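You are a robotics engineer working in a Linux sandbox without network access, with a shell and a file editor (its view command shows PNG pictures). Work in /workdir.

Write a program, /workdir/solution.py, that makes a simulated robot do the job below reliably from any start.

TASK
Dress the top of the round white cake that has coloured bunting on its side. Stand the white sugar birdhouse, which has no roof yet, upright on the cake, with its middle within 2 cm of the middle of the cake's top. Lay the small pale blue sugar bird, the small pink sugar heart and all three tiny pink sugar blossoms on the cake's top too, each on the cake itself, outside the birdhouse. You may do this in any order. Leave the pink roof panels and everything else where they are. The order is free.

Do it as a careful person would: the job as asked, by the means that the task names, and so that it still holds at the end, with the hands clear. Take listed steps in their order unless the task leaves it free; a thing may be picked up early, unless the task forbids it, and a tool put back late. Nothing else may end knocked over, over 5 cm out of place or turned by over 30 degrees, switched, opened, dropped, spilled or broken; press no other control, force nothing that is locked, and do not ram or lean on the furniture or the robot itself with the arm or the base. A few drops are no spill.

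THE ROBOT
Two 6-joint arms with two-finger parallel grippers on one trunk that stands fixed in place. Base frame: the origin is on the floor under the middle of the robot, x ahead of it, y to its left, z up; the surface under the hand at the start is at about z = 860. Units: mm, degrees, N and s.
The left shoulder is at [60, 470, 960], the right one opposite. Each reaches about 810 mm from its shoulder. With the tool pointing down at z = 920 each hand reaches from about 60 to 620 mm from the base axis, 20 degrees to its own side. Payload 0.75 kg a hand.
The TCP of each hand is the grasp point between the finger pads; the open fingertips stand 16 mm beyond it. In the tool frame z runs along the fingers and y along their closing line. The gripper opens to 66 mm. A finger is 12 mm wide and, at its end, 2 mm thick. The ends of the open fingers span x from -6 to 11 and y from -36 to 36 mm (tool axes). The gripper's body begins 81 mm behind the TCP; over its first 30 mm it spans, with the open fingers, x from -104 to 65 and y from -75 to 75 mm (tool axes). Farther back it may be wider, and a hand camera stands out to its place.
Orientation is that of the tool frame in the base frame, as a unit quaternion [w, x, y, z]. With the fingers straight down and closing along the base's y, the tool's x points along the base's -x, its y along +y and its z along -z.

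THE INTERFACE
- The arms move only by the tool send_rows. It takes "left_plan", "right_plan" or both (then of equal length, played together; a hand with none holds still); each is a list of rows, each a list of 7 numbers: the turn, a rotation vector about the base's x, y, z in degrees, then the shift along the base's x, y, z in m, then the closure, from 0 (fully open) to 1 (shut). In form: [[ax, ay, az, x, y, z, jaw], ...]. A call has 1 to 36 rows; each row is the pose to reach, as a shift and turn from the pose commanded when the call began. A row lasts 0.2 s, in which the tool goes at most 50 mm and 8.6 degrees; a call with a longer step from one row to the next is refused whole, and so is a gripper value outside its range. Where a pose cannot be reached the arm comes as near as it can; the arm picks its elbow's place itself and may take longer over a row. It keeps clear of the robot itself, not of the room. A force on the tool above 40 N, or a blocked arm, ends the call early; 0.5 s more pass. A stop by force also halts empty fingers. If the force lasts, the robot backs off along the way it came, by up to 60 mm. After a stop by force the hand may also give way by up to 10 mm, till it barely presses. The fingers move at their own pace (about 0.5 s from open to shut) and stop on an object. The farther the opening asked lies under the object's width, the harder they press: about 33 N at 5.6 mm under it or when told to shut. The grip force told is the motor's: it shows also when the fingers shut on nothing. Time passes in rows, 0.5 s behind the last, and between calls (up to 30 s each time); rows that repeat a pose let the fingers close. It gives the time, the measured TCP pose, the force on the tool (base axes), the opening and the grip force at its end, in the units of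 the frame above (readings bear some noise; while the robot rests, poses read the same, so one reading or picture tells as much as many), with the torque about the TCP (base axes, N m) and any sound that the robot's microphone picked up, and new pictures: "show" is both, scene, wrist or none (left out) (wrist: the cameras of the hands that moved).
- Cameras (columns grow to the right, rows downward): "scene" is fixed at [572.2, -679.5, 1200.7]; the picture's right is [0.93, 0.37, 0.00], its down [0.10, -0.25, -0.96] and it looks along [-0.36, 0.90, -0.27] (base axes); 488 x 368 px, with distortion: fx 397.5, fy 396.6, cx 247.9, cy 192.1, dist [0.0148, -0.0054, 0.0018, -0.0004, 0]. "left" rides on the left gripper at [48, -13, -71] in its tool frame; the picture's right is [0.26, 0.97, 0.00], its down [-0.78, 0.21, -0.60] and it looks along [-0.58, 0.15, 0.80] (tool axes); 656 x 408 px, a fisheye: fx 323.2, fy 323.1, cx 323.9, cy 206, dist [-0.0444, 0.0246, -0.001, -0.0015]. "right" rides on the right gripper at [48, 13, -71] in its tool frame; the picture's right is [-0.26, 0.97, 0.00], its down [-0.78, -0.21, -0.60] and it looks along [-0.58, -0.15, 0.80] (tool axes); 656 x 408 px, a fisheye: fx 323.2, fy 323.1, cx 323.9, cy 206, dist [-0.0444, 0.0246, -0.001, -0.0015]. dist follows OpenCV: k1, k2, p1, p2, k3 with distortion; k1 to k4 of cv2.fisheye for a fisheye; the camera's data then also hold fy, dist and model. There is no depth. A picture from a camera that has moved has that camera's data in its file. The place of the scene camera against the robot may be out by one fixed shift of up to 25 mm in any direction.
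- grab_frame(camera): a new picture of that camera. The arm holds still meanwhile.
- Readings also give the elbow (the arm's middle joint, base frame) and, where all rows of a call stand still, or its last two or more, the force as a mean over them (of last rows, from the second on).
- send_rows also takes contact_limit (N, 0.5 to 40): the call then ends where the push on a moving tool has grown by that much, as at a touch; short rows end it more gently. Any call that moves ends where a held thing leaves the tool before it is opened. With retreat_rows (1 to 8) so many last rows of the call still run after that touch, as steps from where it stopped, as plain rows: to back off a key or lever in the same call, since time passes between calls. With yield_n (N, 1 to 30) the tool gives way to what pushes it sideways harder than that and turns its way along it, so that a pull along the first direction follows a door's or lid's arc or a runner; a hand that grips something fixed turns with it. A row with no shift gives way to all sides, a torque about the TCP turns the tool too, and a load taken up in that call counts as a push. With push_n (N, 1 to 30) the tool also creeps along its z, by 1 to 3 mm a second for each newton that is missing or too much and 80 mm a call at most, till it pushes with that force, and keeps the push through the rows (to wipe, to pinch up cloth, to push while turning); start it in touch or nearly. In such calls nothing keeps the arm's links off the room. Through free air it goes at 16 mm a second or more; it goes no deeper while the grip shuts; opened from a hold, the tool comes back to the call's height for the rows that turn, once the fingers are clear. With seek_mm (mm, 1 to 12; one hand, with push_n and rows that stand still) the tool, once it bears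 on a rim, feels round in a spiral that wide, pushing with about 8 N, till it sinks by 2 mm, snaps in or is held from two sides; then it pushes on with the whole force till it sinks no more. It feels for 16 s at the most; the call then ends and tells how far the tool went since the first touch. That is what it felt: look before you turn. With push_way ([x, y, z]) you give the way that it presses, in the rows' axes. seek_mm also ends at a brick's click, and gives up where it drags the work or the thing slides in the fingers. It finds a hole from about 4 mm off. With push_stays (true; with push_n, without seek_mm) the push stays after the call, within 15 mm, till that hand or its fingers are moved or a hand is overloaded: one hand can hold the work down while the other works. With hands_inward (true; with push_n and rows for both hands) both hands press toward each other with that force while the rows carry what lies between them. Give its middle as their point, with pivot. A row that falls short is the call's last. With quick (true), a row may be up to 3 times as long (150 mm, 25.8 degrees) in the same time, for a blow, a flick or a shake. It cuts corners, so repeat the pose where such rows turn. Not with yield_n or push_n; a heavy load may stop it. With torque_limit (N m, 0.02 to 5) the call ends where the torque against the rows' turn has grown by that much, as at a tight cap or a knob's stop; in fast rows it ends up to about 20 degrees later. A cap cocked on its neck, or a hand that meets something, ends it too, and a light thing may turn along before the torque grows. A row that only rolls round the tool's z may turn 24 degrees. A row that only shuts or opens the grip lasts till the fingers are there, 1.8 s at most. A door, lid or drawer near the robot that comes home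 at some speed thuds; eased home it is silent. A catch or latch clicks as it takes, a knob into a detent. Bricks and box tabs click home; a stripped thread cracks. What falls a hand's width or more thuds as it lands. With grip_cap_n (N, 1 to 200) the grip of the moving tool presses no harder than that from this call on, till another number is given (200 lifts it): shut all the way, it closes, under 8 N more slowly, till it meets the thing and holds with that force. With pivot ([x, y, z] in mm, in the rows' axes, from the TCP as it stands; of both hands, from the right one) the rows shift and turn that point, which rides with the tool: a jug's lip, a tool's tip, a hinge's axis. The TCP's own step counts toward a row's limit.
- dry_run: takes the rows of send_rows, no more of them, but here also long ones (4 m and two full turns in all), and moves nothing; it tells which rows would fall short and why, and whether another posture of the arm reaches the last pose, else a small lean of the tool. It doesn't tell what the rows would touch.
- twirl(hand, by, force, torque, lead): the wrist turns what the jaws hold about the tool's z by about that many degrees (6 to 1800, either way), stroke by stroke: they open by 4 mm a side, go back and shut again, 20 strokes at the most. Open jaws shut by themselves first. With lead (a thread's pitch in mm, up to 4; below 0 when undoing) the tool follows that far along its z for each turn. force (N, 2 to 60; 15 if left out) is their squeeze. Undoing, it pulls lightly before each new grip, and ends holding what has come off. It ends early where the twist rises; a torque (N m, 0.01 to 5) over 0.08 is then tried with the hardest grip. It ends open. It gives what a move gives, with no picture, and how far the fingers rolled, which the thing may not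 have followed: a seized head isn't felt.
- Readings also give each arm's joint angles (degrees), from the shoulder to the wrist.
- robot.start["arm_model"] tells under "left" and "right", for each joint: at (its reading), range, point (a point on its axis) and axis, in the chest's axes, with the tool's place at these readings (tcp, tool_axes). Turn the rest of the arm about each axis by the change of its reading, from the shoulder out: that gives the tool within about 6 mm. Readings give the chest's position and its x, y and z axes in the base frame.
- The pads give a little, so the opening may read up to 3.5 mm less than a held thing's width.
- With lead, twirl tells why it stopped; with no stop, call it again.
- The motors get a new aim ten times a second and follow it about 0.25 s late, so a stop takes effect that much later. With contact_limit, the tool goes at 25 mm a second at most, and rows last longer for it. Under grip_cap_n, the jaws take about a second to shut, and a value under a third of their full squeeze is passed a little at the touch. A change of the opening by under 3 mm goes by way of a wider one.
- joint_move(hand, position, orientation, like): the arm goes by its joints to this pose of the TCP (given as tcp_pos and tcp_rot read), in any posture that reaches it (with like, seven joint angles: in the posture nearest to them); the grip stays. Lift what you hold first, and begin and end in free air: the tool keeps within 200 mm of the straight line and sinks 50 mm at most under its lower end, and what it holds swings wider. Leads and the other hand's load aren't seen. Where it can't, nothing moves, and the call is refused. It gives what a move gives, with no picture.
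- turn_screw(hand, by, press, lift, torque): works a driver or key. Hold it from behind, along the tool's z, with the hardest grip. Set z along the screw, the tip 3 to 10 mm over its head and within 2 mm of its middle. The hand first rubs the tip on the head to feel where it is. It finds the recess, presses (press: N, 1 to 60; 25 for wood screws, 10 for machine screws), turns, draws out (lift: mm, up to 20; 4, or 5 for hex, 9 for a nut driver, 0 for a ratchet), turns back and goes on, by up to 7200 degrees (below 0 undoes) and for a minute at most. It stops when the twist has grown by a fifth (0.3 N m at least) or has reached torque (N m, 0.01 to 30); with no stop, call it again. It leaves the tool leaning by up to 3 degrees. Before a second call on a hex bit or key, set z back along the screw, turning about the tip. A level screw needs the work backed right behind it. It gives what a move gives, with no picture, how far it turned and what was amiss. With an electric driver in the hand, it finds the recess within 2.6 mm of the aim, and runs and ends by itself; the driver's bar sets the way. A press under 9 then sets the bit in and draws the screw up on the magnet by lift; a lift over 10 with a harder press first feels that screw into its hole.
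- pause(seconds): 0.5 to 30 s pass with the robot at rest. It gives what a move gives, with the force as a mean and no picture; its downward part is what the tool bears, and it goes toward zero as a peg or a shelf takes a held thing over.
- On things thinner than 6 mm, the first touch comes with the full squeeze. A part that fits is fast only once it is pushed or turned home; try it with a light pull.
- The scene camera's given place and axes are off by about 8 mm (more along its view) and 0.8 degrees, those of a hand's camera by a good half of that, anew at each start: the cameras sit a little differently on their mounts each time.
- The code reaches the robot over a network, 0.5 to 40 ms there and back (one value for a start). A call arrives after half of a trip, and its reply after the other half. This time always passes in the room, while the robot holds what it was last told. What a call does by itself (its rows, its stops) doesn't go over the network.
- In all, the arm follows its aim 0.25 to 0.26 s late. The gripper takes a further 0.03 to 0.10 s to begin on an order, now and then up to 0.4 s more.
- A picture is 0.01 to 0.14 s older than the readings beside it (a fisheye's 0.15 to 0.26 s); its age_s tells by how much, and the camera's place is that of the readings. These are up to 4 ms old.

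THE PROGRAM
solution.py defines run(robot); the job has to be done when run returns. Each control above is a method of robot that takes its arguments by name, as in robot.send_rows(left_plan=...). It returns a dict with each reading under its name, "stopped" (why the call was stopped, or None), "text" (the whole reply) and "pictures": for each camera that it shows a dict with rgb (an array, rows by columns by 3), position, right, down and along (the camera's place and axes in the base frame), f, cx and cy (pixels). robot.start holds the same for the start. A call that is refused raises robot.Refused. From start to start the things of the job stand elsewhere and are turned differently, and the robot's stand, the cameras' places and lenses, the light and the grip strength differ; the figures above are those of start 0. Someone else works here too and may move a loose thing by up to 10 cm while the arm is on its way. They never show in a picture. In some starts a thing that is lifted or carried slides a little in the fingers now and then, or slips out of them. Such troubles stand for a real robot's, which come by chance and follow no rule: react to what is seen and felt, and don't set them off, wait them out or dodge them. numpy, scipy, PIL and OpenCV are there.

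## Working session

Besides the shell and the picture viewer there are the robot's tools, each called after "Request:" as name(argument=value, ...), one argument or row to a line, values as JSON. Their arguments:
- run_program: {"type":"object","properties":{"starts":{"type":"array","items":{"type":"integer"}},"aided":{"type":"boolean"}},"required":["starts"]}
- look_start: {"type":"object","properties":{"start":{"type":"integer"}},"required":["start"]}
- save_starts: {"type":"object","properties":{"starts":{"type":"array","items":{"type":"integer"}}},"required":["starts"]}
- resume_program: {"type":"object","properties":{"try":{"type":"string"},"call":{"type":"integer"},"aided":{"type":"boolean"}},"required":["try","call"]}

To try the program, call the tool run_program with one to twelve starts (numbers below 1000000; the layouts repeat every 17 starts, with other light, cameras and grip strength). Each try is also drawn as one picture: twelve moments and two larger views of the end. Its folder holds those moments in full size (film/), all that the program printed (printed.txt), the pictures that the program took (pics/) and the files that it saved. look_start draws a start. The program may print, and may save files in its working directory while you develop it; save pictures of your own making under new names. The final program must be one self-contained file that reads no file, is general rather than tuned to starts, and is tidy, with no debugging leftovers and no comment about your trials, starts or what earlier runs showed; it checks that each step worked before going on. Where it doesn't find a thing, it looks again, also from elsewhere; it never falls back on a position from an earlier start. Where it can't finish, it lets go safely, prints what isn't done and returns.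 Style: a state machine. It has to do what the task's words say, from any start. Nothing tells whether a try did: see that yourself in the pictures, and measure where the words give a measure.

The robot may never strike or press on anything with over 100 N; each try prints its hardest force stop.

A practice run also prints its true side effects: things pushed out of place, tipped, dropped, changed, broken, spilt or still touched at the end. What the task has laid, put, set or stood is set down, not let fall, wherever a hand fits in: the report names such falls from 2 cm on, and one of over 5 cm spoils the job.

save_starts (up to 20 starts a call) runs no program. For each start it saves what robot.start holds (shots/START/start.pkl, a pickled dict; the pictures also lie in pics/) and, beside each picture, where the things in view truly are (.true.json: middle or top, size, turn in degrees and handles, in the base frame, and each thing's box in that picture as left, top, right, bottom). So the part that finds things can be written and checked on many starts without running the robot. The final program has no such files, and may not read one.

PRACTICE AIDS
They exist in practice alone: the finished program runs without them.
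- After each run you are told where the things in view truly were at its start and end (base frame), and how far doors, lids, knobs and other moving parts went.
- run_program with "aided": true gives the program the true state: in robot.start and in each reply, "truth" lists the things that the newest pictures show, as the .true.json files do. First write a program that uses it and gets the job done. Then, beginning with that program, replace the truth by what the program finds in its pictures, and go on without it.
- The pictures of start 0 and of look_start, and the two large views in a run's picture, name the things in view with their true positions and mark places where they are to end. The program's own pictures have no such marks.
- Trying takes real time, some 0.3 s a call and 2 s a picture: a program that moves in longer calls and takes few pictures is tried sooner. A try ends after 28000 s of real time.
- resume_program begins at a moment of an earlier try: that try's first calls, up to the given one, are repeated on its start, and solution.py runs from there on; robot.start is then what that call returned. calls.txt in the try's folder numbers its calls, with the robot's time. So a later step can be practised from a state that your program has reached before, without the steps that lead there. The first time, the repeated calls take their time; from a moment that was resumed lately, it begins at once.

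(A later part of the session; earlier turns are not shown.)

View /tmp/a.png

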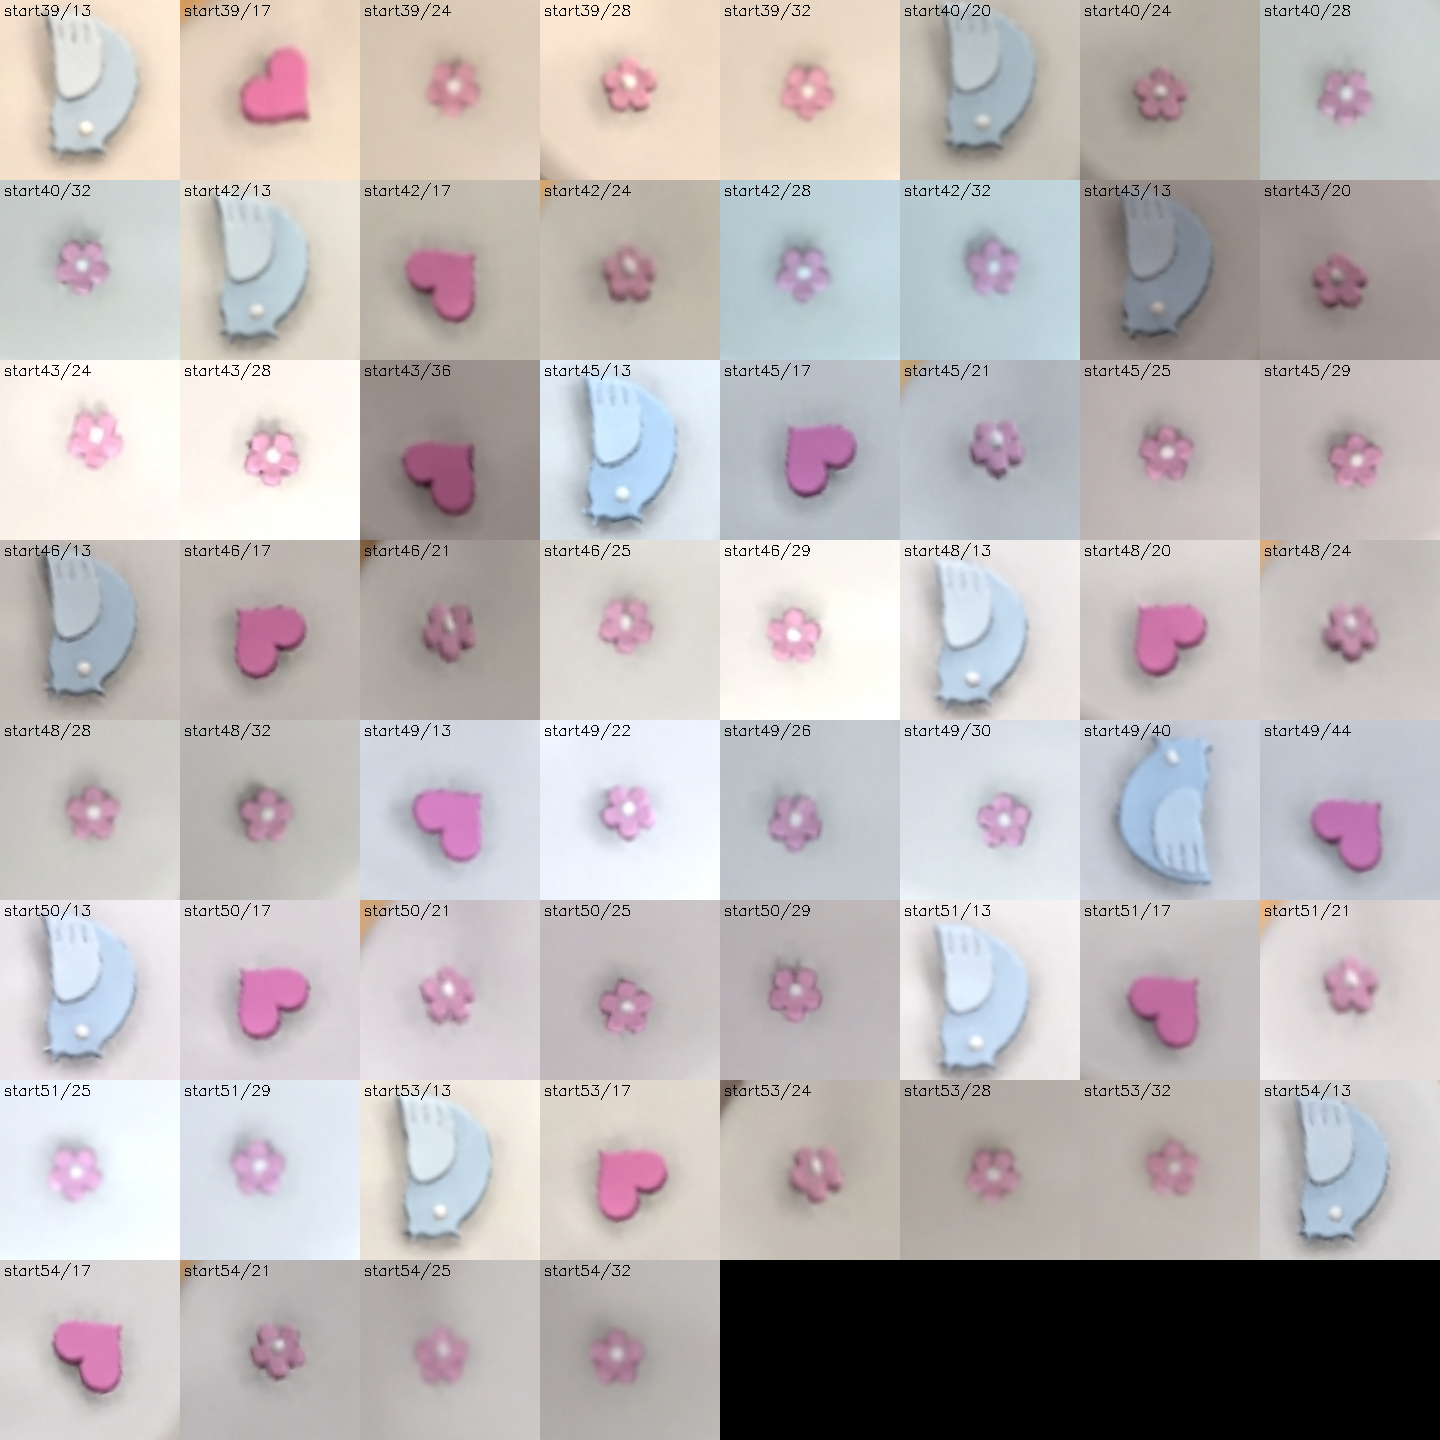

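```bash
cd /workdir; for s in 39 40 42 43 48 49 53 54; do echo "== $s"; grep -E '^[a-z_]+: |hard to|^Not' runs/028_start$s/log.txt; done; grep -n -A32 '^take heart' runs/028_start40/log.txt | cut -c1-220 | head -60
```

```text
== 39
align: the blossom isn't under the hand
== 40
align: the bird isn't under the hand
lower: stopped in row 2 (left hand): the held thing left the tool; the commanded pose is now the measured one
== 42
align: the blossom isn't under the hand
== 43
align: the heart isn't under the hand
== 48
align: the heart isn't under the hand
== 49
take: the fingers missed the bird
approach: the bird can't be taken as it is
take: the fingers missed the bird
== 53
align: the blossom isn't under the hand
== 54
align: the blossom isn't under the hand
align: the birdhouse isn't under the hand
44:take heart [267. 128. 882. -98.   8.]
45-   lower 14 [-0.25 -0.11  0.62] 7.4
46-   lower 9 [ 0.26 -0.4   0.98] 6.3
47-   lower 5 [ 0.28 -0.21  0.58] 6.1
48-   touch 3 2.2 [-0.07 -0.02  0.58] 7.2 126.0
49-   touch 2 1.1 [-0.22  0.47  0.58] 9.8 126.9
50-   touch 2 1.1 [-0.22  0.47  0.58] 10.9 127.9
51-   close 12.6 6.8 [-0.67  0.6   0.53] 8.4 130.8
52-   close 12.6 7.0 [-0.66  0.6   0.63] 6.6 131.8
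53-   width 12.6 13.5 [-0.66  0.6   1.16]
54-carry heart [267. 128. 876. -97.   8.]
55-   [pic 15 call 39 t 137.9]
56-   house fit [  96.45 -158.21    0.  ] -1 0 0.0
57-lower heart [295.  11. 977. -80.   8.]
58-   lay [293.61  14.57 960.  ] [293.61  14.57 960.   -80.     8.  ] 12.7
59-lower: stopped in row 2 (left hand): the held thing left the tool; the commanded pose is now the measured one
60-recover heart [293.  15. 972. -80.   8.]
61-   [pic 16 call 44 t 145.6]
62-   house fit [ 100.64 -159.61    0.  ] -13 58 0.66
63-choose heart [ 291.   22. 1032.  -80.    8.]
64-   pieces [('blossom', [451.0, 233.0, 860.0], 1), ('blossom', [373.0, -231.0, 860.0], 1), ('blossom', [383.0, -174.0, 860.0], 1), ('bird', [480.0, 165.0, 860.0], 1), ('heart', [294.0, 8.0, 960.0], 1)] house [ 437.99 -
65-approach bird [ 291.   22. 1032.  -80.    8.]
66-   [pic 17 call 45 t 153.8]
67-   house fit [  95.76 -153.53    0.  ] 0 105 0.67
68-align bird [ 480.  166.  977. -115.    0.]
69-   [pic 18 call 48 t 162.7]
70-   house fit [  95.64 -153.53    0.  ] 0 2 0.0
71-   moved [-0.43 -0.6   0.  ] [ 478.2   166.25  860.   -114.56    0.  ] gap 27.6
72-take bird [ 479.  167.  882. -114.    0.]
73-   lower 14 [ 0.72  0.47 -1.35] 5.8
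74-   lower 9 [ 0.23  0.46 -0.8 ] 5.1
75-   lower 5 [-0.1  -0.21  0.68] 5.2
76-   touch 3 2.3 [-0.12 -0.15  0.68] 6.9 166.9
```

```bash
cd /workdir; cat src/a_geometry.py src/b_camera.py
```

```text
"""Dress the cake: lay five sugar decorations on it and stand the birdhouse in their middle.

The arms' readings are off by some degrees, so the program first calibrates itself: each hand
camera against its own fingers, and the joints against the grain of the table. Every thing is
found in the hand cameras' pictures, looked at again before it is taken, set down by touch and
looked for on the cake afterwards. Lengths are in mm, angles in degrees, all in the base frame.
"""
import copy
import functools
import itertools
from collections import Counter
from dataclasses import dataclass

import cv2
import numpy as np
from scipy.ndimage import map_coordinates
from scipy.optimize import least_squares
from scipy.spatial.transform import Rotation

SIDE = {"left": 1, "right": -1}
UP = np.array([0.0, 0.0, 1.0])
TABLE = 860.0
MAT_THICKNESS = 3.0


# ------------------------------------------------------------------ geometry and kinematics

UPPER_ARM = np.array([60.0, 0.0, 300.0])
FOREARM = 300.0
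HAND = 199.8
TIP_Z, TIP_NEAR, TIP_FAR = 16.0, 8.6, -1.2      # the fingertips' edge, in tool axes
FULL_OPENING = 66.0


def turn(vector):
    return Rotation.from_rotvec(vector, degrees=True).as_matrix()


def turn_vector(matrix):
    return Rotation.from_matrix(matrix).as_rotvec(degrees=True)


def about_y(angle):
    c, s = np.cos(np.radians(angle)), np.sin(np.radians(angle))
    return np.array([[c, 0, s], [0, 1, 0], [-s, 0, c]])


def about_z(angle):
    c, s = np.cos(np.radians(angle)), np.sin(np.radians(angle))
    return np.array([[c, -s, 0], [s, c, 0], [0, 0, 1]])


def heading(angle):
    return about_z(angle)[:2, 0]


def bearing(vector):
    return np.degrees(np.arctan2(vector[1], vector[0]))


def wrap(angle, period=360.0):
    return (angle + period / 2) % period - period / 2


def norm(vectors):
    return np.linalg.norm(vectors, axis=-1)


def tool_axes(yaw, lean):
    """Fingers down, then leant to point towards the bearing yaw; they close across it."""
    return about_z(yaw) @ about_y(180 - lean)


def shoulder(hand):
    return np.array([60.0, 470.0 * SIDE[hand], 960.0])


def forward(hand, q):
    """The TCP and the tool's axes at six joint angles."""
    axes = about_z(q[0]) @ about_y(q[1])
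    point = shoulder(hand) + axes @ UPPER_ARM
    axes = axes @ about_y(q[2])
    point = point + axes[:, 2] * FOREARM
    axes = axes @ about_z(q[3]) @ about_y(q[4]) @ about_z(q[5])
    return point + axes[:, 2] * HAND, axes


def inverse(hand, tcp, axes):
    """The joint angles for a pose; the arm comes out stretched where that is too far."""
    wrist = tcp - axes[:, 2] * HAND - shoulder(hand)
    upper, span = norm(UPPER_ARM), norm(wrist)
    crook = np.degrees(np.arctan2(UPPER_ARM[0], UPPER_ARM[2]))
    bend, rise = np.degrees(np.arccos(np.clip(
        [(span ** 2 - upper ** 2 - FOREARM ** 2) / (2 * upper * FOREARM),
         (span ** 2 + upper ** 2 - FOREARM ** 2) / (2 * upper * span)], -1, 1)))
    swing = bearing(wrist)
    lift = np.degrees(np.arctan2(norm(wrist[:2]), wrist[2])) - rise - crook
    m = (about_z(swing) @ about_y(lift + bend + crook)).T @ axes
    wrist_angles = np.degrees([np.arctan2(m[1, 2], m[0, 2]), np.arccos(np.clip(m[2, 2], -1, 1)),
                               np.arctan2(m[2, 1], -m[2, 0])])
    return np.array([swing, lift, bend + crook, *wrist_angles])


def comfortable(q):
    """Whether joint angles keep well away from the stretched arm and from every limit."""
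    return 40 < q[2] < 160 and abs(q[3]) < 70 and 20 < q[4] < 118 and abs(q[5]) < 155


def read_joints(hand, reply):
    w, x, y, z = reply[hand + "_tcp_rot"]
    return inverse(hand, np.array(reply[hand + "_tcp_pos"]),
                   Rotation.from_quat([x, y, z, w]).as_matrix())


def pinch_point(lean):
    """The middle of what the pads catch of a flat thing, level with their low corner (tool axes)."""
    return np.array([10.5, 0.0, TIP_Z]) + 5.5 * np.exp(-abs(lean) / 20) * tool_axes(0, lean)[0]


def stance_pose(stance):
    """The TCP and the tool's axes at a stance: the pinch point's x, y, z, the yaw and the lean."""
    axes = tool_axes(stance[3], stance[4])
    return stance[:3] - axes @ pinch_point(stance[4]), axes


def stance_joints(hand, stance):
    return inverse(hand, *stance_pose(np.asarray(stance, float)))


# ------------------------------------------------------------------ pictures and calibration

GRID_ORIGIN = np.array([150.0, -640.0])         # the part of the table that is mapped
GRID_SIZE = np.array([700.0, 1280.0])


def table_grid(step, z=TABLE, origin=GRID_ORIGIN, size=GRID_SIZE):
    x, y = np.meshgrid(*(np.arange(o, o + s, step) for o, s in zip(origin, size)), indexing="ij")
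    return np.stack([x, y, np.full_like(x, z)], -1).astype(np.float32)


def blur(image, sigma):
    return cv2.GaussianBlur(image, (0, 0), sigma)


def disc(radius):
    return cv2.getStructuringElement(cv2.MORPH_ELLIPSE, (2 * radius + 1, 2 * radius + 1))


def finger_sections(opening, side):
    """Corners of a finger's cross-sections from its tip to the rail, in tool axes."""
    middle = (TIP_NEAR + TIP_FAR) / 2
    # height over the tip; then y and half the width, of the inner and of the outer face
    shape = ((0, 0, 5, 2.2, 5), (44, 4.3, 21, 21.3, 14), (54, 5.3, 25, 29, 22),
             (66, 6.5, 25, 31, 22), (72, 7, 18, 33, 18), (97, 7, 20, 33, 20))
    return np.array([[[middle + x * half, side * (opening / 2 + y), TIP_Z - row[0]]
                      for y, half in (row[1:3], row[3:]) for x in (-1, 1)] for row in shape])


def finger_edges(opening):
    """Points on the fingers' outline as the hand camera sees it, and the outline's direction."""
    points, directions = [], []
    for side in (-1, 1):
        def at(x, y, height):
            return np.array([x, side * (opening / 2 + y), TIP_Z - height])
        for a, b, shares in ((at(TIP_NEAR, 2.16, 0), at(14.2, 14.3, 28), np.linspace(0.12, 1, 14)),
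                             (at(TIP_FAR, 0, 0), at(TIP_NEAR, 0, 0), np.linspace(0.2, 0.8, 6)),
                             (at(-14.2, 3.5, 36), at(TIP_FAR, 0, 0), np.linspace(0, 0.9, 14))):
            points.append(a + np.outer(shares, b - a))
            directions.append(np.tile(side * (b - a) / norm(b - a), (len(shares), 1)))
    return np.vstack(points), np.vstack(directions)


def stretch(angle, lens):
    """The fisheye's distortion at an angle from its axis."""
    t = angle * angle
    return 1 + t * (lens[0] + t * (lens[1] + t * (lens[2] + t * lens[3])))


@functools.cache
def pixel_rays(shape, focal, centre, lens):
    """The direction of every pixel, in the camera's axes."""
    flat = (np.moveaxis(np.indices(shape)[::-1], 0, -1) - centre) / focal
    radius = angle = norm(flat)[..., None] + 1e-9
    for _ in range(6):
        angle = radius / stretch(angle, lens)
    return np.concatenate([np.sin(angle) * flat / radius, np.cos(angle)], -1).astype(np.float32)


class View:
    """A hand camera's picture. The calibration keeps its pose (place, axes) up to date."""

    def __init__(self, hand, reply):
        picture = reply["pictures"][hand]
        self.hand, self.rgb, self.clock = hand, picture["rgb"], reply["clock"]
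        self.focal = np.array([picture["f"], picture["fy"]], np.float32)
        self.centre = np.array([picture["cx"], picture["cy"]], np.float32)
        self.lens = tuple(map(float, picture["dist"]))
        self.rays = pixel_rays(self.rgb.shape[:2], tuple(self.focal), tuple(self.centre), self.lens)
        self.opening = reply[hand + "_width"]
        self.joints = read_joints(hand, reply)
        self.place = np.array(picture["position"], float)
        self.axes = Rotation.from_matrix(
            np.array([picture[name] for name in ("right", "down", "along")]).T).as_matrix()
        tcp, axes = forward(hand, self.joints)
        self.given_mount = axes.T @ (self.place - tcp), axes.T @ self.axes
        self.slack = np.zeros(6)        # the turn and shift that the arm's model leaves over
        self.free = None                # the pixels that the fingers don't hide
        smooth = blur(self.rgb.astype(np.float32), 0.7)
        brightest = smooth.max(-1)
        self.pale = smooth.min(-1) / (brightest + 8) * np.clip(brightest / 50 - 0.6, 0, 1)

    def pixels_of_local(self, points):
        radius = np.hypot(points[..., 0], points[..., 1]) + 1e-9
        angle = np.minimum(np.arctan2(radius, points[..., 2]), 1.6)
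        scale = angle * stretch(angle, self.lens) / radius
        return points[..., :2] * scale[..., None] * self.focal + self.centre

    def local(self, points):
        return (points - self.place.astype(points.dtype)) @ self.axes.astype(points.dtype)

    def pixels(self, points):
        return self.pixels_of_local(self.local(np.asarray(points)))

    def sample(self, image, points):
        """An image's values at a two-dimensional array of points; 0 outside the picture."""
        where = self.pixels(points).astype(np.float32)
        return cv2.remap(image, where[..., 0], where[..., 1], cv2.INTER_LINEAR)

    def footprint(self, points):
        """About how many mm of a level surface one pixel covers at points."""
        away = points - self.place.astype(points.dtype)
        return (away * away).sum(-1) / np.abs(away[..., 2]) / self.focal[0]

    def mask_fingers(self, mount):
        lit = cv2.dilate(self.rgb.max(-1), disc(2)) > 12
        hidden = (~lit).astype(np.uint8)
        for side in (-1, 1):
            sections = (finger_sections(self.opening, side) - mount[0]) @ mount[1]
            for pair in zip(sections, sections[1:]):
                hull = cv2.convexHull(self.pixels_of_local(np.vstack(pair)).astype(np.int32))
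                cv2.fillConvexPoly(hidden, hull, 1)
        self.free = 1 - cv2.dilate(hidden, disc(3)).astype(np.float32)

    def surfaces(self):
        """Masks of the bare wood and of the green cutting mat."""
        r, g, b = cv2.split(blur(self.rgb.astype(np.float32), 1))
        wood = ((r > 70) & (r > g) & (g > 1.08 * b) & (r > 1.2 * b)).astype(np.uint8)
        mat = ((g > 1.15 * r) & (g > 45)).astype(np.uint8)
        return (cv2.morphologyEx(wood, cv2.MORPH_OPEN, disc(3)),
                cv2.morphologyEx(mat, cv2.MORPH_CLOSE, disc(2)))


def fit_mount(views):
    """The camera's place and axes on the tool, from the fingers' outline in its pictures."""
    place = np.mean([view.given_mount[0] for view in views], 0)
    axes = Rotation.from_matrix([view.given_mount[1] for view in views]).mean().as_matrix()
    view = views[0]
    bright = np.median([v.rgb.max(-1) for v in views], 0)
    points, directions = finger_edges(np.mean([v.opening for v in views]))

    def project(change, tool_points):
        return view.pixels_of_local((tool_points - place - change[3:]) @ turn(change[:3]) @ axes)

    change = np.zeros(6)
    for reach in (45, 25, 12, 6, 3, 3):
        pixels = project(change, points)
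        along = project(change, points + 0.1 * directions) - pixels
        outward = along[:, ::-1] * [1, -1] / norm(along)[:, None]
        steps = np.arange(-reach - 3, reach + 3.1, 0.25)
        probes = pixels[:, None] + steps[:, None] * outward[:, None]
        values = map_coordinates(bright, [probes[..., 1], probes[..., 0]], order=1, mode="nearest")
        windows = np.lib.stride_tricks.sliding_window_view(values, 25, axis=1)
        dark, light = windows[..., 0], windows[..., -1]
        contrast = (light - dark) / (light + dark + 20) * (dark < 110)
        best = contrast.argmax(1)
        edge = windows[np.arange(len(best)), best]
        lit_share = np.clip((edge - edge[:, :1]) / (edge[:, -1:] - edge[:, :1] + 1e-6), 0, 1)
        found = pixels + (steps[best] + 6.125 - 0.25 * lit_share.sum(1))[:, None] * outward
        weight = (contrast.max(1) > 0.2) / max(0.5, reach / 10)
        change = least_squares(
            lambda c: np.r_[((project(c, points) - found) * outward).sum(1) * weight,
                            c[:3] / 0.4, c[3:] / 8], change, loss="soft_l1").x
    return place + change[3:], turn(change[:3]) @ axes


class Grain:
    """The fine pattern of wood and mat that a view shows, laid flat on the table's plane."""

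    def __init__(self, view, step):
        self.view, self.step, self.place, self.axes = view, step, view.place, view.axes
        grid = table_grid(step)
        wood, mat = view.surfaces()
        usable = cv2.erode((wood | mat) * view.free, disc(2))
        shade = np.log(view.rgb.sum(-1, dtype=np.float32) + 20)
        both = view.sample(cv2.merge([shade, usable, mat.astype(np.float32)]), grid)
        self.seen = ((both[..., 1] > 0.99) & (view.footprint(grid) < 2.6)).astype(np.float32)
        self.on_mat = both[..., 2] > 0.5
        fine, wide = (blur(both[..., 0] * self.seen, mm / step) / (blur(self.seen, mm / step) + 1e-6)
                      for mm in (1.0, 5.0))
        self.pattern = (fine - wide) * self.seen

    def rays(self, cells):
        points = np.c_[GRID_ORIGIN + cells * self.step, np.full(len(cells), TABLE)]
        return (points - self.place) @ self.axes

    def match(self, other, reach):
        """Patches that both show, as a Tie, or None."""
        half, reach = int(24 / self.step), int(reach / self.step)
        shared = cv2.blur(self.seen * other.seen, (2 * half + 1, 2 * half + 1))
        edge, found = half + reach, []
        for i, j in itertools.product(*(range(edge, n - edge, half + 2) for n in shared.shape)):
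            if shared[i, j] < 0.85:
                continue
            score = cv2.matchTemplate(
                other.pattern[i - edge:i + edge + 1, j - edge:j + edge + 1],
                self.pattern[i - half:i + half + 1, j - half:j + half + 1], cv2.TM_CCOEFF_NORMED)
            _, best, _, (col, row) = cv2.minMaxLoc(score)
            if best < 0.6 or min(row, col) < 1 or max(row, col) >= 2 * reach:
                continue
            s = score[row - 1:row + 2, col - 1:col + 2].astype(float)
            cross = (s[2, 0] + s[0, 2] - s[2, 2] - s[0, 0]) / 4
            curve = np.array([[2 * best - s[0, 1] - s[2, 1], cross],
                              [cross, 2 * best - s[1, 0] - s[1, 2]]])
            sharpness, ways = np.linalg.eigh(curve)
            if sharpness[0] < 1e-4:
                continue
            rest = np.linalg.solve(curve, [(s[2, 1] - s[0, 1]) / 2, (s[1, 2] - s[1, 0]) / 2])
            if abs(rest).max() < 1.5:
                weight = ways * np.sqrt(np.minimum(sharpness / (1.02 - best), 1)) @ ways.T
                found.append(((i, j), rest + (i + row - reach, j + col - reach), weight,
                              TABLE + MAT_THICKNESS * self.on_mat[i, j]))
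        if len(found) < 4:
            return None
        here, there, weights, heights = map(np.array, zip(*found))
        return Tie((self.view, other.view), (self.rays(here), other.rays(there)), weights, heights)


@dataclass
class Tie:
    """Rays of two views that meet the table in the same points."""
    views: tuple
    rays: tuple
    weights: np.ndarray
    heights: np.ndarray


class Calibration:
    """Each arm's joint offsets and camera mount, adjusted so that all pictures agree."""

    OFFSET_SPREAD = np.array([1.5, 1.0, 1.0, 3.0, 3.0, 3.0])
    TCP_SPREAD = 4.0
    SLACK_SPREAD = np.array([0.1, 0.1, 0.1, 0.5, 0.5, 0.7])

    def __init__(self, views):
        self.views, self.ties = list(views), []
        self.offsets = {hand: np.zeros(6) for hand in SIDE}
        self.mounts = {hand: fit_mount([v for v in views if v.hand == hand]) for hand in SIDE}
        for view in views:
            view.mask_fingers(self.mounts[view.hand])
            self.locate(view)
        for step, reach, tolerance in ((2.0, 36, 3.0), (2.0, 36, 1.5), (1.25, 6, 0.5)):
            grains = [Grain(view, step) for view in views]
            self.ties = list(filter(None, (one.match(other, reach)
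                                           for one, other in itertools.combinations(grains, 2))))
            self.adjust(tolerance)

    def view(self, hand, reply):
        view = View(hand, reply)
        view.mask_fingers(self.mounts[hand])
        self.locate(view)
        return view

    def agreement(self, hand):
        """How many patches of a hand's pictures meet their counterparts within a millimetre."""
        total = 0
        for tie in self.ties:
            if all(view.hand == hand for view in tie.views):
                (a, _), (b, _) = (self.landing(view, rays, tie.heights)
                                  for view, rays in zip(tie.views, tie.rays))
                total += (norm(a - b) < 1).sum()
        return total

    def camera(self, hand, joints):
        tcp, axes = forward(hand, joints)
        return tcp + axes @ self.mounts[hand][0], axes @ self.mounts[hand][1]

    def locate(self, view):
        place, axes = self.camera(view.hand, view.joints + self.offsets[view.hand])
        view.place, view.axes = place + view.slack[3:], turn(view.slack[:3]) @ axes

    def joint_effects(self, view):
        """The camera's turn and shift for a degree of each joint."""
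        joints = view.joints + self.offsets[view.hand]
        place, axes = self.camera(view.hand, joints)
        moved = [self.camera(view.hand, joints + 0.01 * unit) for unit in np.eye(6)]
        return np.array([np.r_[turn_vector(a @ axes.T), p - place] for p, a in moved]).T / 0.01

    @staticmethod
    def landing(view, rays, heights):
        """Where rays meet the table, and how that changes with the camera's turn and shift."""
        rays = rays @ view.axes.T
        rays = rays * ((heights - view.place[2]) / rays[:, 2])[:, None]
        slide = np.zeros((len(rays), 2, 3))
        slide[:, :, :2] = np.eye(2)
        slide[:, :, 2] = -rays[:, :2] / rays[:, 2:]
        swing = np.radians(np.cross(rays[:, None], slide))
        return (view.place + rays)[:, :2], np.concatenate([swing, slide], -1)

    def adjust(self, tolerance):
        """Robust Gauss-Newton on the joint offsets and on each view's slack."""
        arm_at = {hand: 6 * i + np.arange(6) for i, hand in enumerate(SIDE)}
        view_at = {view: 12 + 6 * i + np.arange(6) for i, view in enumerate(self.views)}
        prior = np.diag(np.r_[np.tile(self.OFFSET_SPREAD, 2),
                              np.tile(self.SLACK_SPREAD, len(self.views))] ** -2.0)
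        for hand in SIDE:
            joints = np.mean([view.joints for view in self.views if view.hand == hand], 0)
            shifts = np.array([forward(hand, joints + unit)[0] - forward(hand, joints)[0]
                               for unit in np.eye(6)]) / self.TCP_SPREAD
            prior[np.ix_(arm_at[hand], arm_at[hand])] += shifts @ shifts.T
        for _ in range(12):
            state = np.concatenate([self.offsets[h] for h in SIDE] + [v.slack for v in self.views])
            effects = {view: np.c_[self.joint_effects(view), np.eye(6)] for view in self.views}
            normal, slope = prior.copy(), prior @ state
            for tie in self.ties:
                (a, da), (b, db) = (self.landing(view, rays, tie.heights)
                                    for view, rays in zip(tie.views, tie.rays))
                miss = (tie.weights @ (a - b)[..., None])[..., 0]
                trust = 1.5 / tolerance / np.sqrt(1 + (2 * norm(miss) / tolerance) ** 2)
                rows = np.concatenate([da @ effects[tie.views[0]], -db @ effects[tie.views[1]]], -1)
                rows = (tie.weights @ rows * trust[:, None, None]).reshape(-1, 24)
                at = np.concatenate([np.r_[arm_at[v.hand], view_at[v]] for v in tie.views])
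                np.add.at(normal, np.ix_(at, at), rows.T @ rows)
                np.add.at(slope, at, rows.T @ (miss * trust[:, None]).ravel())
            state = state - np.linalg.solve(normal, slope)
            self.offsets = {hand: state[arm_at[hand]] for hand in SIDE}
            for view in self.views:
                view.slack = state[view_at[view]]
                self.locate(view)
```

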